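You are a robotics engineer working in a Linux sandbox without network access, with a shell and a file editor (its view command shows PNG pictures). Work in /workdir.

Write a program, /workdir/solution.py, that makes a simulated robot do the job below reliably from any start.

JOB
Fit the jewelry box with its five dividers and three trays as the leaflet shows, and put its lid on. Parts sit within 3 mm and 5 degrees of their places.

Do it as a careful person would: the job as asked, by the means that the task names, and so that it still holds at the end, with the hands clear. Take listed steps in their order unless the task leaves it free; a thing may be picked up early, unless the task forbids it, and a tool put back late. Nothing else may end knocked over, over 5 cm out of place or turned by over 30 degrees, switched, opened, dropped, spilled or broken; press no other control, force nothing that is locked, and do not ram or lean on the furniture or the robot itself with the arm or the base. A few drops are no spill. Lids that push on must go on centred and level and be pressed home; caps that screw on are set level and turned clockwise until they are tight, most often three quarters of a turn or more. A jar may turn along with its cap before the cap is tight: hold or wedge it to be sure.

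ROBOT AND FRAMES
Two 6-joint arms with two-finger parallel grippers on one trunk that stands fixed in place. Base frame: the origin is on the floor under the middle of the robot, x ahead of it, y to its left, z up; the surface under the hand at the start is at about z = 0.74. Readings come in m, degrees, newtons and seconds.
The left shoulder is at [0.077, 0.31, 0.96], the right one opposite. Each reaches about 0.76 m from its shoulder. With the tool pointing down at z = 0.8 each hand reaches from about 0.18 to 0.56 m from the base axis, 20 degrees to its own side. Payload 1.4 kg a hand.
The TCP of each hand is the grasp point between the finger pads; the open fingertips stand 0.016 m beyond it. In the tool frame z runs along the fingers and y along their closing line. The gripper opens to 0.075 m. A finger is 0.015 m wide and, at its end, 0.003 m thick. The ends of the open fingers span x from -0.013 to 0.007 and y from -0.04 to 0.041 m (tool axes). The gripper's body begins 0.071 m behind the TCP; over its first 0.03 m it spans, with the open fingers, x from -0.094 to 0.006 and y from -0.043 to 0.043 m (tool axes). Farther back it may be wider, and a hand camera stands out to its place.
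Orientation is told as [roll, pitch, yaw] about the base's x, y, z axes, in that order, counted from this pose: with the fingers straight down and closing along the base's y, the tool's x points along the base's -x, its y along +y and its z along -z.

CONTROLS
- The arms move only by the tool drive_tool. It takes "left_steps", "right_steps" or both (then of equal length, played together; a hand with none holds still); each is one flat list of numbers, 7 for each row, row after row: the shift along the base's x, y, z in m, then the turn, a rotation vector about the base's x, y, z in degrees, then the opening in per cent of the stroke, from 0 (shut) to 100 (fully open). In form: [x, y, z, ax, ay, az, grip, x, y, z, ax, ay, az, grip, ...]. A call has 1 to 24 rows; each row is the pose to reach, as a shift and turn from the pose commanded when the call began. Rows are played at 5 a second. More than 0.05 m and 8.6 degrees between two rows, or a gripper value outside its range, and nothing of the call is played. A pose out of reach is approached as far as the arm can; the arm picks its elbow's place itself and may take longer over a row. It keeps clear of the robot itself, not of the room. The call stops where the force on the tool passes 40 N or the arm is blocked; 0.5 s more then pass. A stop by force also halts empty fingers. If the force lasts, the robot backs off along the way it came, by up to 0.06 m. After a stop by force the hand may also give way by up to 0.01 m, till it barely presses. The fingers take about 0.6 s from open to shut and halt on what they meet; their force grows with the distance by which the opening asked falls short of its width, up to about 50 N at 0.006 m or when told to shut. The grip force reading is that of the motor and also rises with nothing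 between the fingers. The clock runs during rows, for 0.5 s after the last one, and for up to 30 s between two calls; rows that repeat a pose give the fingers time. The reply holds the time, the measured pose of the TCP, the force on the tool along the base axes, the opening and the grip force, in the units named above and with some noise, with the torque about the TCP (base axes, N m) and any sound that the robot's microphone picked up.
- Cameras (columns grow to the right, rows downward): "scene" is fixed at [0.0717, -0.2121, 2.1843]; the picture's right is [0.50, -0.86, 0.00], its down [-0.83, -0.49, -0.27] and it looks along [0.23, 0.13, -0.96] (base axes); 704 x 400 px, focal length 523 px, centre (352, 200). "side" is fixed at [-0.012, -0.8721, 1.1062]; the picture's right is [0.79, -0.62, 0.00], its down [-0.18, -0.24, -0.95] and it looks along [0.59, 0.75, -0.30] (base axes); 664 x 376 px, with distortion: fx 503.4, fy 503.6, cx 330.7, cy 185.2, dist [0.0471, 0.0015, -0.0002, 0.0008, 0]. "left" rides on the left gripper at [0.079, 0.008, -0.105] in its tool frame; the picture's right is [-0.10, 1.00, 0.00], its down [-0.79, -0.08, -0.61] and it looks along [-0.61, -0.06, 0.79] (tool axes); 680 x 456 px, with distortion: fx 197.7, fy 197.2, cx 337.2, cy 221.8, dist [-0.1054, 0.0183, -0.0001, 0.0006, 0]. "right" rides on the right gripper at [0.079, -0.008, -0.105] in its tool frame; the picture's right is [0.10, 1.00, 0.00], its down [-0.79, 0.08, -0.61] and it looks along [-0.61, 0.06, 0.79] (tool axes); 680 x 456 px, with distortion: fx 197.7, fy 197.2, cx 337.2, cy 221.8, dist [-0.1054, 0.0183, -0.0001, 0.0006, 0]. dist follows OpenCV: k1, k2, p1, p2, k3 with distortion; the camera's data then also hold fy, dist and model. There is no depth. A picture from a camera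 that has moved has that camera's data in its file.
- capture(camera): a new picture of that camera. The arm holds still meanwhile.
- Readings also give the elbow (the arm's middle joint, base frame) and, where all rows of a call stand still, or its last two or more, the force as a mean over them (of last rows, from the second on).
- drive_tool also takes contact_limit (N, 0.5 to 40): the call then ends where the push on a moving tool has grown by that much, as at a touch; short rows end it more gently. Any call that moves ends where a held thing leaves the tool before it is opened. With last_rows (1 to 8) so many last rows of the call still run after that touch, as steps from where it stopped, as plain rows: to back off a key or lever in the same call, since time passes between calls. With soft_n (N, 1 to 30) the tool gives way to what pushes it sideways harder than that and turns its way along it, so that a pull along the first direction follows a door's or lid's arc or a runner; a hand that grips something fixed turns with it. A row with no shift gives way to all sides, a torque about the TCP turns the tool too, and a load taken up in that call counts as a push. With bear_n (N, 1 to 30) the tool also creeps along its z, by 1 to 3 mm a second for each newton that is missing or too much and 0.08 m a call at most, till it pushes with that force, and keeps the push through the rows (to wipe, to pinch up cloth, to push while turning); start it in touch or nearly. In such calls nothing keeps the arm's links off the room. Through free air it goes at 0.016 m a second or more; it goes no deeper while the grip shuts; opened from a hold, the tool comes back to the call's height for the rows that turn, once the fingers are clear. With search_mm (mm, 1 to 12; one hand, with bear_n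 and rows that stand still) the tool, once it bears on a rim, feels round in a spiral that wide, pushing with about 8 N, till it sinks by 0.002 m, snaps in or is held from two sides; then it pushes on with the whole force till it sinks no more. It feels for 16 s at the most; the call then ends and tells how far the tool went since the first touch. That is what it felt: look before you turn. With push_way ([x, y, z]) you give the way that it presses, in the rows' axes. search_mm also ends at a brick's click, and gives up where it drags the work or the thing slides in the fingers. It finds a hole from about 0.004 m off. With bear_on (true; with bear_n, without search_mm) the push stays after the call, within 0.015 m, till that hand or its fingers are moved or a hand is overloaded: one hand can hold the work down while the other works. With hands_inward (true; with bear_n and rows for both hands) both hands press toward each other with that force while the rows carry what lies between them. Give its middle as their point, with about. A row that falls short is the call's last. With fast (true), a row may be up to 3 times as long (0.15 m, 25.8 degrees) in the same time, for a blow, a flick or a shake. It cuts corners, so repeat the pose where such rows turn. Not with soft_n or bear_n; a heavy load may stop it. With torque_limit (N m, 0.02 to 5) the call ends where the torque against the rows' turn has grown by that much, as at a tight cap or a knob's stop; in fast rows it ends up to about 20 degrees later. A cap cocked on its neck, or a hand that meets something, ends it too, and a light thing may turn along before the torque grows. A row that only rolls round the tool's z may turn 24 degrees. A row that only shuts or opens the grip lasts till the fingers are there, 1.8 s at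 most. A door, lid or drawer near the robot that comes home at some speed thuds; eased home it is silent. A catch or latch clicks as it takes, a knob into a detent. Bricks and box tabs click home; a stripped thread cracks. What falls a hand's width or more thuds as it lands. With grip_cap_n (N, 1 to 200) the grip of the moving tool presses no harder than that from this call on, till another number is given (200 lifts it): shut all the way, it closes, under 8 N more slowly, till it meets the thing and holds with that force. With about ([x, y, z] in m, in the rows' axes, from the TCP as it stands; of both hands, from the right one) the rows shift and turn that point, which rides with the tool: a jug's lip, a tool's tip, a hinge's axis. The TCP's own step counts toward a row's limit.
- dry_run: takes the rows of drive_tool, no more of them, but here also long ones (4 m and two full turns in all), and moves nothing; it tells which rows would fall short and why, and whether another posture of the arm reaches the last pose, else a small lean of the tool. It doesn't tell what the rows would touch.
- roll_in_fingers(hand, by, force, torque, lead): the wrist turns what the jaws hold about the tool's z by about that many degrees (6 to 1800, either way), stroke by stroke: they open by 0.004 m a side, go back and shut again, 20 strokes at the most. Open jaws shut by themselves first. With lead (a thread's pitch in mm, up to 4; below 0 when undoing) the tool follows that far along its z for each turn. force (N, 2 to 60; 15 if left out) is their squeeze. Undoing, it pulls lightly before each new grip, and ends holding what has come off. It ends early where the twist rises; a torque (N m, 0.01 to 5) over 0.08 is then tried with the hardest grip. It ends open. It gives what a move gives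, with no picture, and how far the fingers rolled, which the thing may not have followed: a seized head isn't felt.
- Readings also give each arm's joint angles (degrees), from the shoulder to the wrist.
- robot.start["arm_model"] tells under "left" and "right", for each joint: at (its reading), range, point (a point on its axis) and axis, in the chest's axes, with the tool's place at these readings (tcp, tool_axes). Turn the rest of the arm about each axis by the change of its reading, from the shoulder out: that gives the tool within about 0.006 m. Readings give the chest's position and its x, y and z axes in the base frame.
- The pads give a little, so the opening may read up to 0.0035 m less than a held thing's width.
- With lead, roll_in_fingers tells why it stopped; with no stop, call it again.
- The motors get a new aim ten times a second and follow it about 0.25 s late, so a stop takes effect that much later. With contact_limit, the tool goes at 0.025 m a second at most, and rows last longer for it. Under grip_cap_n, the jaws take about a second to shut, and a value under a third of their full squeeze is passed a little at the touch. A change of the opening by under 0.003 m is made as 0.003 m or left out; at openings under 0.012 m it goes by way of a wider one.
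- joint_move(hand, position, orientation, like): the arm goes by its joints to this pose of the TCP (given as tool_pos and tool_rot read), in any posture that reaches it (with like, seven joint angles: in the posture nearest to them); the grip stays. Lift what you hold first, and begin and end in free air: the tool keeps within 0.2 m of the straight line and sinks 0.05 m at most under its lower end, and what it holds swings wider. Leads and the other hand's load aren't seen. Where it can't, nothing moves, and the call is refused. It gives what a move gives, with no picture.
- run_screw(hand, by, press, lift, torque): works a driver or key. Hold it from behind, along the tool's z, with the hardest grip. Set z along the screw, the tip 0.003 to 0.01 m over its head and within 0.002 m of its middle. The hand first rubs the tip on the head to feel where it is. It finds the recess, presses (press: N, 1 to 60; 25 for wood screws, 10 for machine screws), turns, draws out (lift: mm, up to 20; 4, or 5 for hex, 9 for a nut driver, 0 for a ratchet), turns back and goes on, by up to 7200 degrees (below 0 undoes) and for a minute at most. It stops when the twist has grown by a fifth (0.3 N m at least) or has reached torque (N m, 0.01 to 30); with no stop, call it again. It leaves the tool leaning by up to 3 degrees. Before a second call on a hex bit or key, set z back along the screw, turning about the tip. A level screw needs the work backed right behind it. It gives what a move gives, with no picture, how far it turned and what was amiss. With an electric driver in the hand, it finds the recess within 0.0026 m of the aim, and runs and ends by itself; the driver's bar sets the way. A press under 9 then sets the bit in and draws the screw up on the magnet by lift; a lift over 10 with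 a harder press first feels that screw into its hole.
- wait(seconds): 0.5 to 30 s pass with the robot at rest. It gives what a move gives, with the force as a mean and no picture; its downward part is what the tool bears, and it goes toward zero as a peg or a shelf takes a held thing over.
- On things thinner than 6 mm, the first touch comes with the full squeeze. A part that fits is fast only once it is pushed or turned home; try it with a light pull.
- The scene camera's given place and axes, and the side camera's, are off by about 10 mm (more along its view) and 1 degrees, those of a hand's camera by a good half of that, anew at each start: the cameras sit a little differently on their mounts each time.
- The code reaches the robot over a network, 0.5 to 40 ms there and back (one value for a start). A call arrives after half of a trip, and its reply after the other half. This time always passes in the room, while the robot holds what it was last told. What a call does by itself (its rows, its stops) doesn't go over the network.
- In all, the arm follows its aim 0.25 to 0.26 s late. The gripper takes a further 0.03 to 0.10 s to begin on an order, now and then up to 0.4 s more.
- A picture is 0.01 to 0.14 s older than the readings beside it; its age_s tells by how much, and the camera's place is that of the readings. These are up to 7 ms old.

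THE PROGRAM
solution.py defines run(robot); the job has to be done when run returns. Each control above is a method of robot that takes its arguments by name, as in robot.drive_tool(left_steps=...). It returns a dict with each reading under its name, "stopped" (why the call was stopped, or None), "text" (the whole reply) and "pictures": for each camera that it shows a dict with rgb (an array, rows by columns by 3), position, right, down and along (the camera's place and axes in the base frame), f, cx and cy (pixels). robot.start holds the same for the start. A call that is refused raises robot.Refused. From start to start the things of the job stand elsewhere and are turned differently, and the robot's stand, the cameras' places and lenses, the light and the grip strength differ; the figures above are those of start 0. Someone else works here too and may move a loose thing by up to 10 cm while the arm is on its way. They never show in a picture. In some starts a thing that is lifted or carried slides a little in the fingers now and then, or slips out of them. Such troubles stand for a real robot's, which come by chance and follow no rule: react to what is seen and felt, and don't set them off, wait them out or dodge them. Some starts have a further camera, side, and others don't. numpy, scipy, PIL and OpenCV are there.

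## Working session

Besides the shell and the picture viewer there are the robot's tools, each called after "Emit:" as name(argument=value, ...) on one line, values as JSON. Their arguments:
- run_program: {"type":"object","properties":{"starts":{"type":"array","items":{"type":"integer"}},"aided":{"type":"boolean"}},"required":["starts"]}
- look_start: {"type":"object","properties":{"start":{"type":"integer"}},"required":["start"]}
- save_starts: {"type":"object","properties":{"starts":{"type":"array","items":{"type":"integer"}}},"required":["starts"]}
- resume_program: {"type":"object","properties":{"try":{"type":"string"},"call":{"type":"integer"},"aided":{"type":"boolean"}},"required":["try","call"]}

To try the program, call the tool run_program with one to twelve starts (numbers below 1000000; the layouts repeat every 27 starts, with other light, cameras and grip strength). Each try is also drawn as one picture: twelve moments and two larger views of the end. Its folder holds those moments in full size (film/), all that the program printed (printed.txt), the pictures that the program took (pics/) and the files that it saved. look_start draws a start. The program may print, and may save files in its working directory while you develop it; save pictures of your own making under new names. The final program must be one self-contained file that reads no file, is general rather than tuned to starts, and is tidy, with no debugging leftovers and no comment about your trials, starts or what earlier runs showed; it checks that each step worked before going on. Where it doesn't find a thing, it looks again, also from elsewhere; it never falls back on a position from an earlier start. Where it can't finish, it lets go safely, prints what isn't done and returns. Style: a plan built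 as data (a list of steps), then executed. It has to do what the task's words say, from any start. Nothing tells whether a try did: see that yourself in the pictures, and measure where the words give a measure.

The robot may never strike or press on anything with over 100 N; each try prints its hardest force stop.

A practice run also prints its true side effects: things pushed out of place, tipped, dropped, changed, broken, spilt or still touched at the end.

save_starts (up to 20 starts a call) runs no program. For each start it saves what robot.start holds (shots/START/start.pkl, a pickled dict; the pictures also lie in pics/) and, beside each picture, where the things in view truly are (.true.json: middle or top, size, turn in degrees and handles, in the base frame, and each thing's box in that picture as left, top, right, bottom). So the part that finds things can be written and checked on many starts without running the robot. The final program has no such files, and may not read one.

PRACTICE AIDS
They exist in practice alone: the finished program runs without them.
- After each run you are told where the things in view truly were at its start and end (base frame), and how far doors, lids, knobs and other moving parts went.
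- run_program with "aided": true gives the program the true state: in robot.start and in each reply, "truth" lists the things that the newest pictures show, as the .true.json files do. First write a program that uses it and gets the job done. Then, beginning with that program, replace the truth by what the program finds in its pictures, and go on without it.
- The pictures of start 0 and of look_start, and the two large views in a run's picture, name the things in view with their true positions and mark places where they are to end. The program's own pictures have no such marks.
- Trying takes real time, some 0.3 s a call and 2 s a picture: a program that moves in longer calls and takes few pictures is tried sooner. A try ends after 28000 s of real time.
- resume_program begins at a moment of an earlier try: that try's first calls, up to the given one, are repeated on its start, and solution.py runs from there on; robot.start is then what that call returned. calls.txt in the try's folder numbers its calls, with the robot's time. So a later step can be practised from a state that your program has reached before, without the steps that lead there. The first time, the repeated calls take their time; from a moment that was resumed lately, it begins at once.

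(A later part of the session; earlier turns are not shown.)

```bash
cd /workdir; cat src/e_arm.py src/f_things.py
```

```text
# ---------------------------------------------------------------- the arms

STROKE = 0.075
STEERING = np.array([0.35] * 5 + [0.7])     # the share of a miss that one step makes up; more makes soft joints hunt
ARMS_APART = 0.055
GRIPPER_BALLS = MM * np.array([(-44, 0, -190, 45), (-44, 0, -130, 50), (-50, 0, -85, 62), (-5, 0, -85, 50),
                               (40, 0, -120, 30), (82, 0, -112, 32), (-15, 0, -40, 42), (-3, 0, 0, 22)])


class Trouble(Exception):
    """A step did not work out."""


def arm_balls(hand, T):
    """Balls (x, y, z, radius) that enclose an arm whose tool is at T."""
    q = joints_for(hand, T)[0]
    shoulder = shift(0.06, 0.3 * SIDE[hand], 0.96) @ turn("z", -SIDE[hand] * q[0]) @ shift(x=0.02) @ turn("y", q[1])
    forearm = shoulder @ shift(z=UPPER_ARM) @ turn("y", q[2])
    centres = apply(forearm, np.linspace([-0.03, 0, 0], FOREARM, 6))
    return np.r_[np.c_[centres, np.full(6, 0.05)], np.c_[apply(T, GRIPPER_BALLS[:, :3]), GRIPPER_BALLS[:, 3]]]


def ball_gap(a, b):
    return (np.linalg.norm(a[:, None, :3] - b[:, :3], axis=2) - a[:, None, 3] - b[:, 3]).min()


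def trunk_gap(T):
    """How far a gripper at T keeps ahead of the robot's trunk, or above it."""
    x, _, z = apply(T, GRIPPER_BALLS[:, :3]).T - GRIPPER_BALLS[:, 3]
    return np.maximum(x - 0.15, z - 0.93).min()


def line(A, B, step):
    """Poses on the straight way from A to B."""
    way = between(A, B)
    count = int(max(np.linalg.norm(way[:3]) / step, np.linalg.norm(way[3:]) / (4 * DEG))) + 1
    return [moved(A, way * k / count) for k in range(1, count + 1)]


class Arm:
    """One arm. Poses are true ones; `read` and `aim` are those of its motors."""

    def __init__(self, robot, hand, belief):
        self.robot, self.hand, self.belief = robot, hand, belief
        self.read = self.aim = self.reading(robot.start)
        self.width = self.opening = robot.start[f"{hand}_gripper_width"]
        self.error = Frame(pose(self.read[:3, 3]))
        self.tool = Frame(pose(R=self.read[:3, :3]), self.error)
        self.camera = Frame(parent=self.tool)
        self.forces = [np.zeros(3)]     # the readings of force since the last glide through free air
        self.held = self.grasp = self.view = self.white = None
        belief.reset(self.error, spread(5, 5, 3, 2.2, 2.2, 3))

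    def reading(self, reply):
        R = Rotation.from_euler("xyz", reply[f"{self.hand}_tool_rot"], degrees=True).as_matrix()
        return pose(reply[f"{self.hand}_tool_pos"], R @ DOWN[:3, :3])

    def follow(self, read):
        """Take in a new reading of the pose; its error changes with the way that the arm has gone."""
        step = between(self.read, read)
        way = np.linalg.norm(step[:3]) / 0.2 + np.linalg.norm(step[3:]) / (80 * DEG)
        self.belief.loosen(self.error, spread(2.8, 2.8, 2, 0.7, 0.7, 0.5) * np.sqrt(min(way, 2.5) + 0.005))
        self.error.local = pose(self.error.local[:3, 3] + step[:3], self.error.local[:3, :3])
        self.read, self.tool.local = read, pose(R=read[:3, :3])

    def as_read(self, T):
        return pose(T[:3, 3] - self.error.local[:3, 3] + self.read[:3, 3], self.error.local[:3, :3].T @ T[:3, :3])

    def margin(self, *poses):
        """How far the worst of some poses is from the limits of reach, in degrees."""
        return min(min(joints_for(self.hand, T)[1], trunk_gap(T) / MM) for T in map(self.as_read, poses))

    def outward(self, T):
        """The level way from the shoulder to a pose."""
        return unit((T[:3, 3] - [0.06, 0.3 * SIDE[self.hand], 0]) * [1, 1, 0])

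    def balls(self, T):
        return arm_balls(self.hand, self.as_read(T))

    def lowest(self, T):
        """The height of the lowest point of the gripper and of what it holds, with the tool at T."""
        points = np.array([(0, -self.width / 2, 0.017), (0, self.width / 2, 0.017), (0.1, 0, -0.092)])
        if self.held:
            points = np.r_[points, apply(self.held.local, self.held.shape.corners)]
        return apply(T, points)[:, 2].min()

    def lag(self):
        return self.aim[:3, 3] - self.read[:3, 3]

    def play(self, aims, **options):
        """Drive through poses of the motors."""
        for first in range(0, len(aims), 24):
            part = aims[first:first + 24]
            rows = [[*between(self.aim, T) / np.repeat([1, DEG], 3), 100 * min(self.opening / STROKE, 1)] for T in part]
            reply = self.robot.drive_tool(**{f"{self.hand}_steps": [float(v) for v in np.ravel(rows)]}, **options)
            self.follow(self.reading(reply))
            self.aim, self.width = part[-1], reply[f"{self.hand}_gripper_width"]
            self.forces.append(np.array(reply[f"{self.hand}_force"]))
            if reply["stopped"] or "out of reach" in reply["text"]:
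                self.aim = self.read
                raise Trouble(f"the {self.hand} arm stopped: {reply['stopped'] or 'out of reach'}")

    def set_opening(self, opening, **options):
        self.opening = opening
        self.play([self.aim] * 3, **options)

    def sweep(self, T, floor):
        """Poses of the motors on the way to T by the joints, kept as high as its ends or as a floor."""
        start, end = (joints_for(self.hand, P)[0] for P in (self.aim, self.as_read(T)))
        fine = [tool_at(self.hand, q) for q in np.linspace(start, end, 12)]
        steps = np.array([between(a, b) for a, b in zip(fine, fine[1:])]).reshape(-1, 2, 3)
        rows = 11 * (np.linalg.norm(steps, axis=2) / [0.04, 0.13]).max()
        times = np.linspace(0, 1, int((1.9 if self.held else 1.35) * rows) + 3)[1:]
        times = times - 0.3 * np.sin(2 * np.pi * times) / (2 * np.pi)
        poses = [tool_at(self.hand, start + t * (end - start)) for t in times]
        floor = min(floor, self.lowest(self.aim), self.lowest(poses[-1]))
        return [within_limits(self.hand, shift(z=max(0, floor - self.lowest(P))) @ P) for P in poses]

    def glide(self, T, step=0.008):
        """Go straight to T through free air."""
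        self.play(line(self.aim, self.as_read(T), step))
        del self.forces[:-1]

    def draw(self, way, step):
        """Shift the aim, keeping the corrections that it holds."""
        self.play(line(self.aim, pose(way) @ self.aim, step))

    def carry(self, A, B, step):
        """Move the aim as from pose A to pose B, keeping the corrections that it holds."""
        self.play(line(self.aim, moved(self.aim, between(A, B)), step))

    def push(self, way):
        """How hard the tool pushes along a way, beyond what it read in free air."""
        return (np.median(self.forces[:5], axis=0) - self.forces[-1]) @ way

    def lower(self, T, way=-UP, step=1.5 * MM, limit=3.0, patience=0):
        """Feed the tool along a way till it is level with T, steering toward T; False if it is held up first.

        Joints that keep moving one way follow small corrections best, so the feed is steady. Once the
        tool pushes with the limit, it only steers, for as many steps as its patience lasts.
        """
        for _ in range(60):
            miss = between(self.tool.T, T)
            ahead, excess = miss[:3] @ way, self.push(way) - limit
            patience -= excess > 0
            if ahead < 0.5 * MM or patience < 0:
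                break
            miss[:3] -= ahead * way
            feed = min(step, max(ahead, 1.5 * MM)) if excess <= 0 else -min(excess, 3) * 0.3 * MM
            self.play([moved(self.aim, STEERING * miss + np.r_[feed * way, 0, 0, 0])])
        return ahead < 0.5 * MM

    def wiggle(self, size, turns=2):
        """Let the aim circle round where it is, rocking a little."""
        phases = np.linspace(0, 2 * np.pi * turns, 10 * turns + 1)[1:]
        sizes = size * np.minimum(1, np.minimum(phases, phases[-1] - phases) / 1.8)
        self.play([moved(self.aim, s * np.array([np.cos(a), np.sin(a), 0, 0, 0, 7 * np.sin(1.5 * a)]))
                   for a, s in zip(phases, sizes)])


# ---------------------------------------------------------------- the things of the job

@dataclass(frozen=True)
class Kind:
    name: str
    shape: Shape
    stand: float    # height of its foot above the table at the start (mm)
    slack: tuple    # doubt of that height (mm) and of its tilt about x and y (degrees)
    grips: tuple = ()   # fingertip point x, y, z (mm), the tool's yaw, the width held (mm), reluctance
    pitch: float = 0    # the forward lean of the tool that suits it best
    ledges: tuple = ()  # heights over its place (mm) at which it can catch on the way in
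    leeway: tuple = (5, 5, 3)   # how far off it may seem to sit along its axes (mm); grooves and walls hold it closer


TRAY_GRIPS = ((0, 0, 8, 0, 6, 0), *((0, y, 8, 0, 4, 3) for y in both(56)),
              *((x, y, 8, 90, 4, 3) for x in both(27) for y in both(28)))
BOX_GRIPS = tuple((x, y, z, 90 * (y == 0), 11, reluctance) for x, y in ((0, 64.5), (0, -64.5), (94.5, 0), (-94.5, 0))
                  for z, reluctance in ((42, 0), (56, 5)))
KINDS = {kind.name: kind for kind in (
    Kind("box", box_shape(), 0, (0.5, 0.15, 0.15), BOX_GRIPS, 10),
    Kind("board", BOARD, 0, (0.5, 0.15, 0.15)),
    Kind("long", divider_shape(183, SHORT_GROOVES, (0, 13.1), (13.1, DIVIDER_HEIGHT)), 9, (0.5, 3, 0.3),
         ((0, 0, 9, 0, 6, 0),), 0, (54,)),
    Kind("short", divider_shape(123, LONG_GROOVES, (14.3, DIVIDER_HEIGHT), (0, 14.3)), 9, (0.5, 3, 0.3),
         ((0, 0, 12, 0, 6, 0),), 0, (54, 28, 14)),
    *(Kind(colour, tray_shape(colour), 5, (4, 4, 6), TRAY_GRIPS, 10, (26, 18), (2.4, 5, 3))
      for colour in ("red", "green", "blue")),
    Kind("lid", lid_shape(), 6, (4, 2.5, 3), ((0, 0, 16, 0, 14, 0), (0, 0, 16, 90, 60, 2)), 15, (5,), (3.5, 3.5, 3.6)),
)}
COUNTS = {"box": 1, "board": 2, "long": 2, "short": 3, "red": 1, "green": 1, "blue": 1, "lid": 1}
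ROLLS = dict.fromkeys(("long", "short"), (0, *(side * roll for roll in range(3, 25, 3) for side in (-1, 1))))


class Thing(Frame):
    """Its parent is None while it lies loose, a tool frame while held, and the box once it is put in."""

    def __init__(self, kind):
        super().__init__()
        self.kind, self.shape = kind, kind.shape
        self.located = self.fallen = False
        self.place = None

    def top(self):
        return TABLE + 0.14 if self.fallen else apply(self.T, self.shape.corners)[:, 2].max()


@dataclass
class Grasp:
    arm: Arm
    tool: np.ndarray    # the tool's pose in the thing's frame once it is held
    width: float
    roll: float         # how far the tool leans sideways from that pose while it takes the thing
    cost: float

    def taking(self, T):
        tips = shift(z=10 * MM)
        return T @ self.tool @ tips @ turn("x", self.roll) @ inv(tips)

    def opening(self, extra):
        return min(self.width + extra * MM, STROKE)


def grip_pose(x, y, z, yaw, pitch):
    z += 8 * abs(np.sin(pitch * DEG))
    return flat(x * MM, y * MM, z * MM, yaw) @ turn("y", -pitch) @ DOWN @ shift(3 * MM, 0, -16 * MM)


def footprint(shape, T, step=0.012):
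    """Points round the foot of a shape's bounding box."""
    (x0, y0, _), (x1, y1, _) = shape.bounds
    corners = np.array([[x0, y0, 0], [x1, y0, 0], [x1, y1, 0], [x0, y1, 0], [x0, y0, 0]])
    sides = [np.linspace(a, b, int(np.linalg.norm(b - a) / step) + 2) for a, b in zip(corners, corners[1:])]
    return apply(T, np.concatenate(sides + [np.zeros((1, 3))]))


def gap(shape, T, points):
    """The least level distance of points from a shape's bounding box (negative inside)."""
    return (abs(apply(inv(T), points)[:, :2]) - shape.bounds[1, :2]).max(1).min()
```

```bash
cd /workdir; cat src/g_cell.py
```

```text
# ---------------------------------------------------------------- seeing and planning

FINGERTIPS = shift(z=10 * MM)
SLIDE = spread(2, 0.2, 2, 0.2, 2, 0.2)     # how a thing may slide between the pads, about the fingertips
HALF_TURNS = (np.eye(4), turn("z", 180))


def park_pose(hand):
    return flat(0.24, 0.5 * SIDE[hand], 0.97, 20 * SIDE[hand]) @ turn("y", -10) @ DOWN


def hover_height(kind):
    return (kind.ledges[0] + 25) * MM


class Cell:
    """The robot and what it knows of the table."""

    def __init__(self, robot):
        self.robot, self.belief = robot, Belief()
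        self.arms = [Arm(robot, hand, self.belief) for hand in SIDE]
        self.things = [Thing(KINDS[name]) for name, count in COUNTS.items() for _ in range(count)]
        self.box, self.box_site = self.things[0], None
        self.failures = 0   # of the present step
        self.scene = Frame(camera_pose(robot.start["pictures"]["scene"]))
        self.belief.reset(self.scene, spread(10, 10, 20, 1.2, 1.2, 1.2))

    def whims(self):
        """Extra costs that make each new attempt at a step choose other grasps and viewpoints."""
        random = np.random.default_rng(self.failures)
        while True:
            yield max(self.failures - 1, 0) * random.random()

    def other(self, arm):
        return self.arms[arm is self.arms[0]]

    def free_arms(self):
        return [arm for arm in self.arms if arm.held is None]

    def holder(self, thing):
        return next((arm for arm in self.arms if arm.held is thing), None)

    def of_kind(self, *names):
        return [thing for thing in self.things if thing.kind.name in names]

    def loose(self, *names):
        return [thing for thing in self.of_kind(*names or KINDS) if thing.located and thing.parent is None]

    def bodies(self, but=None):
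        return [(thing.shape, thing.T) for thing in self.things if thing.located and thing is not but]

    # -- close looks

    def picture(self, camera):
        return self.robot.capture(camera=camera)["pictures"][camera]

    def calibrate(self, arm):
        picture = self.robot.start["pictures"][arm.hand]
        told = inv(arm.reading(self.robot.start)) @ camera_pose(picture)
        for attempt in range(4):
            arm.camera.local, agreement = camera_mount(picture, told, arm.width)
            arm.view = self.hand_view(arm, picture)
            arm.white = table_colour(arm.view)
            if agreement > 0.6:
                return
            self.travel(arm, flat(0.28, 0.25 * SIDE[arm.hand], 0.88, -20 * attempt * SIDE[arm.hand]) @ DOWN)
            picture = self.picture(arm.hand)
        raise Trouble(f"the {arm.hand} camera does not show its fingers")

    def hand_view(self, arm, picture):
        view = View(picture, arm.camera)
        view.cover(gripper_shape(arm.width, with_camera=False), inv(arm.camera.local))
        return view

    def shoot(self, *arms):
        """Take pictures with hands' cameras, after reading where the arms have crept to."""
        reply = self.robot.wait(seconds=0.5)
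        for arm, picture in [(arm, self.picture(arm.hand)) for arm in arms]:
            arm.follow(arm.reading(reply))
            arm.view = self.hand_view(arm, picture)

    def edges(self, arm, thing, M=None):
        """The edges of a thing that a hand's camera should see, at the believed pose or at M in its frame."""
        other = self.other(arm)
        bodies = self.bodies() + [(gripper_shape(other.width), other.tool.T)]
        return visible_edges(arm.view, arm.camera.T if M is None else thing.T @ inv(M), thing.shape, thing.T, bodies)

    def search(self, arm, thing):
        """The best fit of a thing in a hand's view within the doubt of its pose; None if too little would show."""
        expected, doubt = inv(arm.camera.T) @ thing.T, self.belief.doubt(thing, arm.camera)
        fits = []
        for around in (False, True, False, True):
            M = fits[-1].M if around else expected
            edges = self.edges(arm, thing, M)
            if len(edges.points) < 24:
                break
            fits.append(fit_edges(arm.view, edges, expected, doubt, M if around else None))
            if fits[-1].agreement > 0.75 and (around or np.linalg.norm(fits[-1].M[:3, 3] - M[:3, 3]) < 4 * MM):
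                break
        return max(fits[1::2] or fits, key=Fit.merit, default=None)

    def unsettle(self, thing):
        """Allow for a thing having slid in the fingers, dropped into the box or been pushed along the table."""
        if self.holder(thing):
            self.belief.loosen(thing, 4 * SLIDE, thing.parent.T @ FINGERTIPS)
        else:
            self.belief.loosen(thing, spread(3, 3, 3, 2, 2, 2) if thing.parent else spread(8, 8, *thing.kind.slack, 6))

    def match(self, arm, thing, confirm=False):
        """Learn a thing's pose from a hand's view. Gives the agreement: 0 if it is not there, None if too little shows.

        Where the fit is poor, the search is widened, unless the view is only to confirm a plainer one.
        """
        fit = self.search(arm, thing)
        if fit is None:
            return None
        if fit.agreement < 0.72 or fit.surprise > 20:
            if confirm:
                return None
            before = self.belief.P.copy()
            self.unsettle(thing)
            wider = self.search(arm, thing)
            if wider and wider.agreement > 0.65 and wider.merit() > fit.merit() + 0.12:
                fit = wider
            else:
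                self.belief.P = before
        if fit.agreement < 0.58 or fit.surprise > 40:
            return 0
        self.belief.learn(thing, arm.camera, fit.M, fit.information * min(fit.agreement / 0.85, 1) ** 4)
        return fit.agreement

    def look(self, arm, *things):
        """Take a picture with a hand's camera and fit the things in it, in their order."""
        self.shoot(arm)
        return {thing: self.match(arm, thing) for thing in things}

    # -- finding things

    def sight(self, view, thing, T):
        """Take in the match of a thing's pattern at the pose T."""
        kind = thing.kind
        height = T[2, 3] - TABLE - kind.stand * MM
        yaw = yaw_of(T) if not thing.located else yaw_of(thing.T) + (yaw_of(T) - yaw_of(thing.T) + 90) % 180 - 90
        seen = flat(*T[:2, 3], TABLE + kind.stand * MM, yaw if kind.name != "box" else yaw % 180 - 180)
        miss = between(thing.T, seen)
        if not thing.located or np.linalg.norm(miss[:2]) > 10 * MM or abs(miss[5]) > 6 * DEG:
            self.belief.put(thing, seen, None, spread(100, 100, *kind.slack, 30))
        else:
            self.belief.loosen(thing, spread(3, 3, 0, 0, 0, 2))
        thing.located = True
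        ends = np.array([[-0.06, 0, height], [0.06, 0, height]])
        target = view.pixels(apply(inv(view.camera.T) @ seen, ends))
        M = expected = inv(view.camera.T) @ thing.T
        sigma = (6 if kind.name in ("box", "board") or thing.fallen else 2.5) * MM * view.focal[0] / M[2, 3]
        for _ in range(3):
            pixels, motion = view.motion(M, ends)
            M, information = adjust(M, expected, self.belief.doubt(thing, view.camera), motion.reshape(4, 6),
                                    (target - pixels).ravel(), np.full(4, sigma ** -2))
        self.belief.learn(thing, view.camera, M, information)

    def scan(self, view, white, things):
        """Find loose things by their patterns; gives those that were not found."""
        missing, taken = [], []
        for name in COUNTS:
            wanted = [thing for thing in things if thing.kind.name == name]
            found = spot(view, white, PATTERNS[name], count=len(wanted) + 3) if wanted else []
            if name not in ("long", "short") and any(thing.fallen for thing in wanted):
                found = [T for score, T in found if score > 0.3]
            else:
                found = [T for score, T in found if score > ENOUGH.get(name, 0.55) and self.is_clear(name, T, taken)]
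            found = found[:len(wanted)]
            taken += [(name, T) for T in found]
            while found:
                thing, k = min(itertools.product(wanted, range(len(found))), key=lambda pair: (
                    np.linalg.norm(pair[0].T[:2, 3] - found[pair[1]][:2, 3]) if pair[0].located else 1))
                self.sight(view, thing, found.pop(k))
                wanted.remove(thing)
            missing += wanted
        return missing

    def is_clear(self, name, T, taken):
        """Whether a match is not just a part of something else."""
        if name in ("box", "board"):
            return True
        others = [(KINDS[other].shape, S) for other, S in taken if other == "long" and name == "short"]
        others += [(self.box.shape, self.box.T)] * self.box.located
        return all(gap(shape, S, T[None, :3, 3]) > 8 * MM for shape, S in others)

    def survey(self):
        """Find all loose things from above, and with the hands' cameras those that do not show there."""
        for arm in self.arms:
            self.park(arm)
        view = View(self.picture("scene"), self.scene)
        covered = [self.box] * any(thing.fallen for thing in self.of_kind("lid"))
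        wanted = [thing for thing in self.things if thing.parent is None and thing not in covered]
        missing = self.scan(view, table_colour(view), wanted)
        for (x, y), arm in itertools.product(((0.36, 0.3), (0.36, 0.05), (0.3, 0.48)), self.free_arms()):
            if any(thing.kind.name != "board" for thing in missing):
                self.travel(arm, flat(x, y * SIDE[arm.hand], 0.98, 0) @ turn("y", -10) @ DOWN)
                self.look(arm, *(thing for thing in self.loose("box", "lid") if thing not in missing and not thing.fallen))
                missing = self.scan(arm.view, arm.white, missing)
                self.park(arm)
        for thing in missing:
            thing.located = thing.located and thing.kind.name in ("box", "board")
        for thing in self.loose():
            if thing.fallen:
                self.examine(thing)

    def lies(self, thing):
        """Poses in which a fallen thing may rest on the table or on other things and show as it does from above."""
        eye = self.scene.T[:3, 3]
        for roll, pitch in itertools.product(range(-36, 37, 12), repeat=2):
            T = flat(*thing.T[:3, 3], yaw_of(thing.T)) @ turn("x", roll) @ turn("y", pitch)
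            sights = apply(T, thing.shape.points) - eye
            reach = [(TABLE - eye[2]) / sights[:, 2]] + [shape.cast(S, eye, sights)[0] for shape, S in self.bodies(thing)]
            yield pose((np.min(reach) - 1) * (T[:3, 3] - eye)) @ T

    def examine(self, thing):
        """Find out from close by how a fallen thing lies."""
        lies = list(self.lies(thing))
        for arm in sorted(self.free_arms(), key=lambda arm: -SIDE[arm.hand] * thing.T[1, 3]):
            if not self.overlook(arm, thing):
                continue
            thing.located = False
            self.look(arm, self.box)
            thing.located, fits = True, []
            for T in lies:
                self.belief.put(thing, T, None, spread(6, 6, 5, 4.5, 4.5, 4))
                fits.append(self.search(arm, thing))
            best = max(filter(None, fits), key=Fit.merit, default=None)
            if best and best.agreement > 0.62:
                self.belief.put(thing, arm.camera.T @ best.M, None, spread(4, 4, 4, 2, 2, 2))
                if self.match(arm, thing):
                    thing.fallen = False
                    return
        thing.located = False

    # -- ways through the air

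    def clear_height(self):
        """How high hands and what they hold travel."""
        tops = [thing.top() for thing in self.things if (thing.located or thing.fallen) and not self.holder(thing)]
        return max(tops + [TABLE + BOX_RIM * MM]) + 0.023

    def clearance(self, arm, aims):
        other = self.other(arm)
        balls = other.balls(other.tool.T)
        return min(ball_gap(arm_balls(arm.hand, P), balls) for P in aims)

    def travel(self, arm, T):
        """Go to T over everything; the other arm makes way."""
        if arm.margin(T) < -15:
            raise Trouble(f"the {arm.hand} arm does not reach so far")
        self.rise(arm)
        aims = arm.sweep(T, self.clear_height())
        if self.clearance(arm, aims) < ARMS_APART - 0.005:
            self.park(self.other(arm))
        arm.play(aims)

    def overlook(self, arm, thing):
        """Point a hand at a thing from well above it; False if it is too far for that."""
        out = arm.outward(thing.T)
        for pitch in range(0, 56, 5):
            P = flat(*thing.T[:2, 3], TABLE + 0.03, np.arctan2(out[1], out[0]) / DEG) @ turn("y", -pitch) @ DOWN
            P = P @ shift(z=0.15 / P[2, 2])
            if arm.margin(P) > 3:
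                self.travel(arm, P)
                return True
        return False

    def rise(self, arm, way=UP):
        """Raise the hand and what it holds to the clear height, drawing it in where the reach asks for that."""
        up = self.clear_height() - arm.lowest(arm.tool.T)
        if up > 8 * MM:
            lift = way / way[2] * up
            options = [lift - arm.outward(arm.tool.T) * back for back in np.arange(0, 0.12, 0.005)]
            lift = next((option for option in options if arm.margin(pose(option) @ arm.tool.T) > 2), lift)
            arm.draw(lift - UP * arm.lag()[2], 0.02)

    def park(self, arm):
        if np.linalg.norm(arm.tool.T[:3, 3] - park_pose(arm.hand)[:3, 3]) > 0.05:
            self.rise(arm)
            arm.play(arm.sweep(park_pose(arm.hand), self.clear_height()))

    # -- grasps

    def room(self, T, width, but):
        """The least distance of a gripper at T from the table and from all things but one."""
        points = apply(T, gripper_points(round(width, 3)))
        gaps = [-shape.depth(apply(inv(S), points)).max() for shape, S in self.bodies(but)
                if np.linalg.norm(S[:2, 3] - T[:2, 3]) < 0.35]
        return min(gaps + [points[:, 2].min() - TABLE])

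    def strain(self, arm, poses):
        """The cost of working at poses near the end of an arm's reach."""
        margin = arm.margin(*poses)
        return np.inf if margin < 2 else max(0, 9 - margin) ** 2 / 12

    def holds(self, kind):
        """The ways to hold a kind of thing: (tool pose in its frame, width, cost)."""
        for (x, y, z, yaw, width, cost), flip, pitch in itertools.product(kind.grips, (0, 180), range(0, 51, 5)):
            yield grip_pose(x, y, z, yaw + flip, pitch), width * MM, cost + ((pitch - kind.pitch) / 15) ** 2

    def grasps(self, thing, T):
        """The grasps that reach a thing at the pose T, cheapest first."""
        found = []
        choices = itertools.product(self.free_arms(), self.holds(thing.kind))
        for (arm, (tool, width, cost)), whim in zip(choices, self.whims()):
            options, cost = [], cost + 2 * whim
            for roll in ROLLS.get(thing.kind.name, (0, -4, 4, -8, 8)):
                grasp = Grasp(arm, tool, width, roll, cost + (roll / 6) ** 2)
                P = grasp.taking(T)
                grasp.cost += self.strain(arm, [P, P @ shift(z=-0.06)])
                options.append(grasp)
                if grasp.cost <= cost:
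                    break
            found.append(min(options, key=lambda option: option.cost))
        return sorted((grasp for grasp in found if grasp.cost < np.inf), key=lambda grasp: grasp.cost)

    def can_take(self, thing, T, grasp):
        return all(self.room(grasp.taking(T) @ shift(z=-back), grasp.opening(16), thing) > 1.5 * MM for back in (0, 0.03))

    def putting(self, arm, P, rise):
        """The cost of coming down by `rise` to the tool pose P, with some reach to spare."""
        return self.strain(arm, [P, pose(rise * UP + 0.012 * arm.outward(P)) @ P])

    def transfer(self, thing, T, goal):
        """The best grasp by which a thing at T can be put into the box at a goal, or None."""
        best = None
        for grasp in self.grasps(thing, T):
            for P in (goal @ half @ grasp.tool for half in HALF_TURNS):
                cost = grasp.cost + self.putting(grasp.arm, P, hover_height(thing.kind))
                if (cost < (best.cost if best else np.inf) and self.can_take(thing, T, grasp)
                        and self.room(P, grasp.opening(8), thing) > 0):
                    best = replace(grasp, cost=cost)
        return best

    def way_round(self, arm, place):
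        """A place in the box, turned so that the arm can put what it holds there; None if it cannot."""
        thing, options = arm.held, []
        for turned in (place @ half for half in HALF_TURNS):
            P = self.box.T @ turned @ inv(thing.local)
            margin = arm.margin(P, shift(z=hover_height(thing.kind)) @ P)
            if margin > 1.5 and self.room(P, arm.grasp.opening(8), thing) > -3 * MM:
                options.append((margin, turned))
        return max(options, key=lambda option: option[0], default=(0, None))[1]
```

```bash
cd /workdir; cat src/h_work.py
```

```text
# ---------------------------------------------------------------- the work

NUDGES = ((0, 0), (0, 0), (0, 0), (0, 0.8), (0, -0.8), (1, 0), (-1, 0), (0, 0))     # where to try at the rim (mm)


class Worker(Cell):

    def find_all(self):
        for arm in self.arms:
            self.calibrate(arm)
        self.survey()
        self.inspect_box()

    def inspect_box(self):
        """A close look at the box, which also tells how far the scene camera is off."""
        if not self.box.located:
            raise Trouble("the box was not found")
        for arm in self.arms:
            if self.overlook(arm, self.box):
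                self.regard(arm, self.box)

    # -- taking and letting go

    def regard(self, arm, thing):
        """Look at a thing till it keeps still; it has to be near where it is believed to be."""
        near = [other for other in self.loose() if other is not thing and other.kind.name != "board"
                and np.linalg.norm(other.T[:2, 3] - thing.T[:2, 3]) < 0.16]
        for _ in range(4):
            before = (inv(arm.camera.T) @ thing.T)[:3, 3]
            if not self.look(arm, thing, *near)[thing]:
                break
            if np.linalg.norm((inv(arm.camera.T) @ thing.T)[:3, 3] - before) < 15 * MM:
                return
        raise Trouble(f"the {thing.kind.name} is not where it was")

    def approach(self, thing, grasp):
        arm, T = grasp.arm, grasp.taking(thing.T)
        arm.opening = grasp.opening(30)
        self.travel(arm, T @ shift(z=(self.clear_height() - arm.lowest(T)) / T[2, 2]))
        self.regard(arm, thing)

    def grip(self, thing, choose):
        """Close a hand on a thing, by the grasp that `choose` gives for its latest pose."""
        grasp = None
        for _ in range(4):
            last, grasp = grasp, choose()
            if grasp is None:
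                raise Trouble(f"no grasp reaches the {thing.kind.name}")
            if last and last.arm is grasp.arm and last.tool[:3, 1] @ grasp.tool[:3, 1] > 0.9:
                break
            self.approach(thing, grasp)
        arm = grasp.arm
        arm.opening = grasp.opening(18)
        arm.glide(grasp.taking(thing.T) @ shift(z=-0.032), 0.012)
        self.regard(arm, thing)
        arm.lower(grasp.taking(thing.T), grasp.taking(thing.T)[:3, 2], 4 * MM, limit=4)
        self.regard(arm, thing)
        miss = as_step(inv(grasp.taking(thing.T)) @ arm.tool.T)
        if np.linalg.norm(miss[:3]) > 5 * MM:
            raise Trouble(f"the fingers did not get round the {thing.kind.name}")
        arm.set_opening(0)
        if not -3.6 * MM < arm.width - grasp.width < 4 * MM:
            arm.set_opening(grasp.opening(18))
            raise Trouble(f"the fingers missed the {thing.kind.name}")
        return grasp

    def pick(self, thing, choose):
        grasp = self.grip(thing, choose)
        arm, boxed = grasp.arm, gap(self.box.shape, self.box.T, footprint(thing.shape, thing.T)) < 0
        tips, wanted = arm.tool.T @ FINGERTIPS, grasp.tool @ FINGERTIPS
        off = as_step(inv(tips) @ thing.T @ wanted) * [1, 0, 1, 0, 1, 0]    # the pads set the rest straight
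        self.belief.put(thing, tips @ as_pose(off) @ inv(wanted), arm.tool, np.zeros(6))
        self.belief.loosen(thing, spread(1, 1, 1, 1.5, 1, 1.5), tips)
        arm.held, arm.grasp, thing.place = thing, grasp, None
        way = UP if boxed else UP - tips[:3, 2]
        arm.draw(0.018 * way / way[2], 0.005)
        self.rise(arm, UP if boxed else -tips[:3, 2])
        self.check_hold(arm)

    def check_hold(self, arm):
        thing = arm.held
        self.belief.loosen(thing, SLIDE, arm.tool.T @ FINGERTIPS)
        if self.look(arm, thing)[thing] == 0:
            raise Trouble(f"the {thing.kind.name} does not show in the fingers")

    def let_go(self, arm, parent):
        thing = arm.held
        self.belief.put(thing, thing.T, parent, spread(0.8, 0.8, 1.2, 1.5, 0.8, 0.7))
        arm.held, arm.opening = None, arm.grasp.opening(9)
        arm.play([shift(z=np.clip(arm.push(-UP) - 1.5, 0, 6) * 0.6 * MM) @ arm.aim] * 3)
        arm.draw(0.025 * UP, 0.007)
        self.rise(arm)

    # -- the box

    def awkwardness(self, B):
        """How hard it is to reach all places in the box when it stands at B."""
        left, right = self.arms
        total = 0
        for arm, name, x, y in ((left, "long", 0, 20.5), (left, "short", 45, 0), (right, "red", -60, 0), (right, "lid", 0, 0)):
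            kind = KINDS[name]
            goal = B @ flat(x * MM, y * MM, (BOX_RIM - kind.ledges[0]) * MM, 90 * (name == "short"))
            total += min(((pitch - kind.pitch) / 15) ** 2
                         + self.putting(arm, goal @ half @ grip_pose(*kind.grips[0][:4], pitch), hover_height(kind))
                         for pitch in (5, 15, 25, 35) for half in HALF_TURNS)
        return min(total, 1000)

    def crowding(self, start, end):
        """How much the box would crowd other things on its way and at its end: the cost and the worst of them."""
        way, costs = between(start, end), []
        for thing in self.loose():
            if thing is not self.box and np.linalg.norm(thing.T[:2, 3] - end[:2, 3]) < 0.42:
                points = footprint(thing.shape, thing.T)
                gaps = [gap(self.box.shape, moved(start, way * t), points) for t in np.linspace(0, 1, 6)]
                wanted = 8 * MM if thing.kind.name == "board" else 20 * MM
                short = max(0, min(gaps[0], 8 * MM) - min(gaps)) + max(0, wanted - gaps[-1]) / 2
                costs.append(((short / (5 * MM)) ** 2, thing))
        return sum(cost for cost, _ in costs), max(costs, key=lambda pair: pair[0], default=(0, None))[1]

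    def best_site(self):
        """Where the box is best worked on, and what has to make room for it first."""
        now = self.box.T
        sites = [now] + [flat(x, y, now[2, 3], yaw) for x in np.arange(0.32, 0.47, 0.02)
                         for y in np.arange(-0.03, 0.13, 0.025) for yaw in (-102, -90, -78)]
        options = []
        for B in sites:
            cost = self.awkwardness(B) + (B is not now) * (1 + 8 * np.linalg.norm(B[:2, 3] - now[:2, 3]))
            if cost < min((option[0] for option in options), default=np.inf):
                crowding, worst = self.crowding(now, B)
                options.append((cost + crowding, B, None))
                if worst and worst.kind.name in ("red", "green", "blue", "lid"):
                    worst.located = False
                    options.append((cost + 6 + self.crowding(now, B)[0], B, worst))
                    worst.located = True
        return min(options, key=lambda option: option[0])[1:]

    def bring_box(self):
        """Slide the box to where both arms can work in it."""
        box = self.box
        for _ in range(4):
            site, obstacle = self.best_site()
            if obstacle:
                self.set_aside(obstacle, keep_clear=[moved(box.T, between(box.T, site) * t) for t in (0.5, 1)])
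            elif np.allclose(site, box.T):
                break
            else:
                self.slide_box(site)
        self.box_site = box.T

    def slide_box(self, site):
        box = self.box

        def choose():
            found = [(grasp.cost + self.strain(grasp.arm, [grasp.taking(site), shift(z=0.04) @ grasp.taking(site)]), grasp)
                     for grasp in self.grasps(box, box.T) if abs(grasp.roll) < 5]
            found = sorted((pair for pair in found if pair[0] < np.inf), key=lambda pair: pair[0])
            return next((grasp for _, grasp in found if self.can_take(box, box.T, grasp)), None)
        grasp = self.grip(box, choose)
        arm, start, hold = grasp.arm, box.T, inv(box.T) @ grasp.arm.tool.T
        aims = [arm.as_read(B @ hold) for B in line(start, site, 0.008)]
        if self.clearance(arm, aims) < ARMS_APART:
            self.park(self.other(arm))
        try:
            arm.play(aims)
        finally:
            box.local = moved(start, between(start, arm.tool.T @ inv(hold)) * [1, 1, 0, 0, 0, 1])
            self.belief.loosen(box, spread(6, 6, 0.3, 0.1, 0.1, 5))
            arm.glide(arm.tool.T)
            arm.set_opening(grasp.opening(20))
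        self.rise(arm)
        self.regard(arm, box)

    # -- moving a thing out of the way or into reach

    def resting_places(self, thing, keep_clear):
        """Free level poses for a thing on the table or on a board, nearest first."""
        found = []
        obstacles = [(other.shape, other.T) for other in self.loose() if other is not thing and other.kind.name != "board"]
        obstacles += [(self.box.shape, B) for B in keep_clear]
        for x, y, yaw in itertools.product(np.arange(0.26, 0.56, 0.04), np.arange(-0.48, 0.49, 0.04), range(0, 180, 45)):
            T = flat(x, y, TABLE, yaw)
            points = footprint(thing.shape, T, 0.025)
            if points[:, 0].min() < 0.2 or abs(points[:, 1]).max() > 0.54:
                continue
            if any(gap(shape, S, points) < 0.035 for shape, S in obstacles):
                continue
            for board in self.loose("board"):
                if gap(BOARD, board.T, points) < 0.012:
                    racked = board.T[1, 3] > self.box.T[1, 3]
                    within = (abs(apply(inv(board.T), points)[:, :2]) < BOARD.bounds[1, :2] - 0.01).all()
                    T = shift(z=BOARD.bounds[1, 2]) @ T if within and not racked else None
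                    break
            if T is not None:
                found.append(T)
        return sorted(found, key=lambda T: np.linalg.norm(T[:2, 3] - thing.T[:2, 3]))

    def rest_for(self, arm, keep_clear, goal):
        """Where an arm can put down what it holds so that it can be taken well afterwards."""
        thing = arm.held
        for T, half in itertools.product(self.resting_places(thing, keep_clear), HALF_TURNS):
            P = T @ half @ inv(thing.local)
            if self.putting(arm, P, 0.08) < 1 and self.room(P, arm.grasp.opening(30), thing) > 0:
                arm.held = None
                after = next(iter(self.grasps(thing, T)), None) if goal is None else self.transfer(thing, T, goal)
                arm.held = thing
                if after and after.cost < 4:
                    return T @ half
        raise Trouble(f"there is no room to put the {thing.kind.name} down")

    def set_aside(self, thing, keep_clear=(), goal=None):
        if not self.holder(thing):
            self.pick(thing, lambda: next((grasp for grasp in self.grasps(thing, thing.T)
                                           if self.can_take(thing, thing.T, grasp)), None))
        arm = self.holder(thing)
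        T = self.rest_for(arm, keep_clear, goal)
        self.travel(arm, shift(z=self.clear_height() - T[2, 3]) @ T @ inv(thing.local))
        self.check_hold(arm)
        arm.glide(shift(z=0.02) @ T @ inv(thing.local))
        arm.lower(shift(z=-0.012) @ T @ inv(thing.local), step=2 * MM)
        self.let_go(arm, None)
        self.belief.put(thing, flat(*thing.T[:2, 3], T[2, 3], yaw_of(thing.T)), None, spread(5, 5, 2, 2, 2, 4))
        self.regard(arm, thing)

    # -- putting a part into the box

    def post(self, watcher, thing, T, poses, elsewhere=False):
        """Set a free hand where it best sees the box and a part at T, while the other hand passes through poses."""
        view, arm, box = watcher.view, self.other(watcher), self.box
        outline = apply(box.T, np.r_[box.shape.corners, footprint(box.shape, shift(z=BOX_RIM * MM), 0.07)[:-1]])
        points = np.r_[outline, apply(T, thing.shape.points[::len(thing.shape.points) // 20])]
        busy = np.concatenate([arm.balls(P) for P in poses]
                              + [arm_balls(arm.hand, P) for P in arm.sweep(poses[0], self.clear_height())[::2]])
        holder, whims = gripper_shape(arm.width), self.whims()

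        def worth(P):
            C = P @ watcher.camera.local
            rays, local = points - C[:3, 3], apply(inv(C), points)
            shown = view.shows(view.pixels(local)) & (unit(local)[:, 2] > 0.5)
            clear = shown & (holder.cast(poses[-1], C[:3, 3], rays)[0] > 1)
            broadside = np.linalg.norm(np.cross(unit(rays), T[:3, 0]), axis=1)
            sharpness = (clear * broadside / np.linalg.norm(rays, axis=1)).sum()
            return shown[:len(outline)].mean() ** 2 * sharpness * (1 - 0.15 * next(whims))

        def is_open(P):
            if elsewhere and np.linalg.norm(between(watcher.tool.T, P)[:3]) < 0.1:
                return False
            balls = watcher.balls(P)
            return (watcher.margin(P) > 4 and balls[:, 0].max() < 0.58 and ball_gap(balls, busy) > ARMS_APART + 0.008
                    and gap(box.shape, box.T, P[None, :3, 3]) > 0.02
                    and self.clearance(watcher, watcher.sweep(P, self.clear_height())) > ARMS_APART)

        options, floor = [(1.25 * worth(watcher.tool.T), watcher.tool.T)], self.clear_height()
        for bearing, distance, skew, pitch in itertools.product(
                range(60, 161, 20), np.arange(0.18, 0.4, 0.04), range(-50, 51, 25), (0, 25)):
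            eye = flat(*box.T[:2, 3], TABLE + 0.2, SIDE[watcher.hand] * bearing) @ shift(x=distance)
            P = eye @ turn("z", 180 + skew) @ turn("y", -pitch) @ DOWN @ pose(-watcher.camera.local[:3, 3])
            P = shift(z=max(0, floor - watcher.lowest(P))) @ P
            options.append((worth(P), P))
        best = next((P for _, P in sorted(options, key=lambda option: -option[0]) if is_open(P)), None)
        if best is not None and best is not options[0][1]:
            watcher.opening = 0.012
            self.travel(watcher, best)

    def watch(self, thing):
        """Look at the box and at a part on its way into it with both hands; the plainest sights count first."""
        self.shoot(*self.arms)
        seen = {self.box: [], thing: []}
        sizes = {(arm, sight): self.edges(arm, sight).plainness.sum() for arm in self.arms for sight in seen}
        for arm, sight in sorted(sizes, key=lambda pair: (pair[0].held is not pair[1], -sizes[pair])):
            if sight is self.box and thing.kind.name == "lid" and gap(thing.shape, thing.T, arm.tool.T[None, :3, 3]) < 0:
                continue
            minor = sight is thing and any(seen[sight]) and sizes[arm, sight] < 0.5 * sizes[self.other(arm), sight]
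            seen[sight].append(self.match(arm, sight, confirm=minor))
        if not any(seen[self.box]):
            raise Trouble("the box does not show where it should")
        if 0 in seen[thing] and not any(seen[thing]):
            raise Trouble(f"the {thing.kind.name} does not show where it should")

    def over(self, arm, place, height, aside=0):
        """The tool pose that holds a part some mm over a place in the box and some mm aside along the box."""
        return self.box.T @ shift(aside * MM, 0, height * MM) @ place @ inv(arm.held.local)

    def misfit(self, thing, place):
        """How far a part is from a place: along its x and y, and with the highest corner of its foot (mm)."""
        S = inv(self.box.T @ place) @ thing.T
        return np.r_[abs(S[:2, 3]), apply(S, thing.shape.corners[::2])[:, 2].max()] / MM

    def after_touch(self, arm, place):
        """Look at a held part that may have touched the box; gives its misfit."""
        self.belief.loosen(arm.held, SLIDE / 3, arm.tool.T @ FINGERTIPS)
        self.belief.loosen(self.box, spread(0.7, 0.7, 0, 0, 0, 0.3))
        self.watch(arm.held)
        return self.misfit(arm.held, place)

    def enter(self, arm, place, aside):
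        """Bring the held part past the box's rim."""
        thing, rim = arm.held, arm.held.kind.ledges[0]
        for attempt, nudge in enumerate(NUDGES):
            nudged = place @ shift(*np.multiply(nudge, MM))
            arm.glide(self.over(arm, nudged, rim + 17, aside), 0.003)
            for height in (9, 4):
                arm.lower(self.over(arm, nudged, rim + height, aside))
                self.watch(thing)
            if thing.kind.name == "lid" and attempt % 2:
                self.tuck(arm, place)
            arm.lower(self.over(arm, nudged, rim - 5.5, aside), limit=2.5, patience=4)
            if self.after_touch(arm, place)[2] < max(rim - 2.5, thing.kind.leeway[2]):
                return
            arm.draw(25 * MM * UP, 0.008)
        raise Trouble(f"the {thing.kind.name} does not pass the rim")

    def tuck(self, arm, place):
        """Dip a corner of the lid into the box, slide it into the box's corner and lay the lid level there."""
        corner = shift(*arm.held.shape.hi[0, :2])
        tip = corner @ turn("y", 2.5) @ turn("x", -3.5) @ inv(corner)
        inside, against, level = (self.over(arm, place @ shift(off * MM, off * MM) @ lean, 0)
                                  for off, lean in ((-4, tip), (8, tip), (6, np.eye(4))))
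        arm.glide(shift(z=0.012) @ inside, 0.002)
        arm.lower(inside, limit=1.5)
        arm.carry(inside, against, 0.002)
        arm.carry(against, shift(z=-1.5 * MM) @ level, 0.001)
        self.belief.loosen(self.box, spread(4, 4, 0, 0, 0, 2))

    def sink(self, arm, place, aside):
        """Bring the held part from the rim down onto its place."""
        kind = arm.held.kind
        for attempt in range(8):
            for ledge in kind.ledges[1:]:
                arm.lower(self.over(arm, place, ledge + 6, aside), step=4 * MM, limit=5)
                arm.lower(self.over(arm, place, ledge - 3, aside), limit=3.5, patience=3)
            arm.lower(self.over(arm, place, 8), step=4 * MM, limit=5)
            arm.lower(self.over(arm, place, -4), limit=4)
            along, _, height = self.after_touch(arm, place)
            down = height < kind.leeway[2] - 0.8 * (kind.name != "lid")
            if down and (along < kind.leeway[0] - 0.8 or attempt > 2):
                return
            if down or attempt % 2:
                arm.draw(7 * MM * UP, 0.004)
            if not down:
                arm.wiggle(2 * MM)
        raise Trouble(f"the {kind.name} does not go down")

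    def seat(self, arm, place, drift):
        """Lower the held part into its place; `drift` tells how far off it keeps along the box at each ledge."""
        thing, watcher = arm.held, self.other(arm)
        hover, bottom, rim = (self.over(arm, place, height) for height in (
            hover_height(thing.kind) / MM, 0, thing.kind.ledges[0]))
        for elsewhere in (False, True):
            self.post(watcher, thing, rim @ thing.local, [hover, bottom, rim], elsewhere)
            agreement = self.look(watcher, self.box)[self.box]
            if agreement is None or agreement > 0.75:
                break
        self.travel(arm, self.over(arm, place, hover_height(thing.kind) / MM))
        self.belief.loosen(thing, SLIDE, arm.tool.T @ FINGERTIPS)
        self.watch(thing)
        self.enter(arm, place, drift[0])
        self.sink(arm, place, drift[1])
        self.let_go(arm, self.box)
        if thing.kind.name == "lid":    # from one side, a lid that rides on the rim can look seated
            self.post(arm, thing, thing.T, [watcher.tool.T])
            self.belief.loosen(thing, spread(3, 3, 2, 1.5, 1.5, 1))
        self.watch(thing)

    def is_home(self, thing, place):
        turned = abs(yaw_of(inv(self.box.T @ place) @ thing.T))
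        return turned < 4.5 and (self.misfit(thing, place) < thing.kind.leeway).all()

    def put_in(self, name, x, y, yaw, drift=(0, 0)):
        """Put a part of a kind at its place in the box (mm and degrees in the box's frame)."""
        place = flat(x * MM, y * MM, (BOX_RIM - KINDS[name].ledges[0]) * MM, yaw)
        parts = [thing for thing in self.of_kind(name) if thing.located and thing.place is None]
        if not parts:
            raise Trouble(f"no {name} was found")
        thing = min(parts, key=lambda part: (part.parent is None, np.linalg.norm(part.T[:2, 3])))
        for _ in range(3):
            arm = self.holder(thing)
            if arm and self.way_round(arm, place) is not None:
                break
            if arm or self.transfer(thing, thing.T, self.box.T @ place) is None:
                self.set_aside(thing, goal=self.box.T @ place)
            self.pick(thing, lambda: self.transfer(thing, thing.T, self.box.T @ place))
        else:
            raise Trouble(f"no hold brings the {name} to its place")
        place = self.way_round(arm, place)
        self.seat(arm, place, drift)
        if not self.is_home(thing, place):
            raise Trouble(f"the {name} does not sit in its place")
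        thing.place = place

    # -- after trouble

    def recover(self):
        """Get the hands clear, find everything anew and bring the box back if it has been moved."""
        for arm in self.arms:
            if arm.held and arm.width < max(arm.grasp.width - 3.6 * MM, 0.6 * MM):
                self.belief.put(arm.held, arm.held.T, None, spread(50, 50, 50, 30, 30, 30))
                arm.held.located, arm.held.fallen, arm.held = False, True, None
            if arm.held is None and arm.opening == 0:
                arm.set_opening(min(arm.width + 0.012, STROKE))
            self.rise(arm)
        self.survey()
        if self.box_site is not None and self.awkwardness(self.box.T) > self.awkwardness(self.box_site) + 4:
            self.bring_box()

    def put_down(self, arm):
        """Put a held part on a free place, or failing that on whatever lies below."""
        try:
            self.set_aside(arm.held)
        except Trouble:
            if arm.held:
                arm.lower(shift(z=TABLE - 0.01 - arm.lowest(arm.tool.T)) @ arm.tool.T, step=4 * MM)
                self.let_go(arm, None)

    def finish(self):
        for arm in self.arms:
            if arm.held:
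                self.put_down(arm)
            self.park(arm)


# ---------------------------------------------------------------- the plan

PLAN = [
    ("find the things", Worker.find_all, ()),
    ("slide the box within reach of both arms", Worker.bring_box, ()),
    ("fit the far long divider", Worker.put_in, ("long", 0, 20.5, 0)),
    ("fit the near long divider", Worker.put_in, ("long", 0, -20.5, 0)),
    ("fit the right short divider", Worker.put_in, ("short", 45, 0, 90)),
    ("fit the middle short divider", Worker.put_in, ("short", 0, 0, 90)),
    ("fit the left short divider", Worker.put_in, ("short", -45, 0, 90)),
    ("put the red tray on the left", Worker.put_in, ("red", -59.5, 0, 0, (3, 0))),
    ("put the green tray in the middle", Worker.put_in, ("green", -0.3, 0, 0, (3, 2))),
    ("put the blue tray on the right", Worker.put_in, ("blue", 59.4, 0, 0, (-1.5, 0.3))),
    ("put the lid on", Worker.put_in, ("lid", 0, 0, 0)),
]
ATTEMPTS = 6


def attempt(worker, title, action, arguments):
    """Try a step till it works; after each failure the robot takes stock first."""
    for failures in range(ATTEMPTS):
        worker.failures = failures
        try:
            if failures:
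                worker.recover()
            action(worker, *arguments)
            return True
        except (Trouble, worker.robot.Refused) as trouble:
            print(f"{title}: {trouble}")
    return False


def run(robot):
    worker, left = Worker(robot), list(PLAN)
    while left and attempt(worker, *left[0]):
        left.pop(0)
    attempt(worker, "clear the hands", Worker.finish, ())
    print("not done: " + "; ".join(step[0] for step in left) if left else "done")
```

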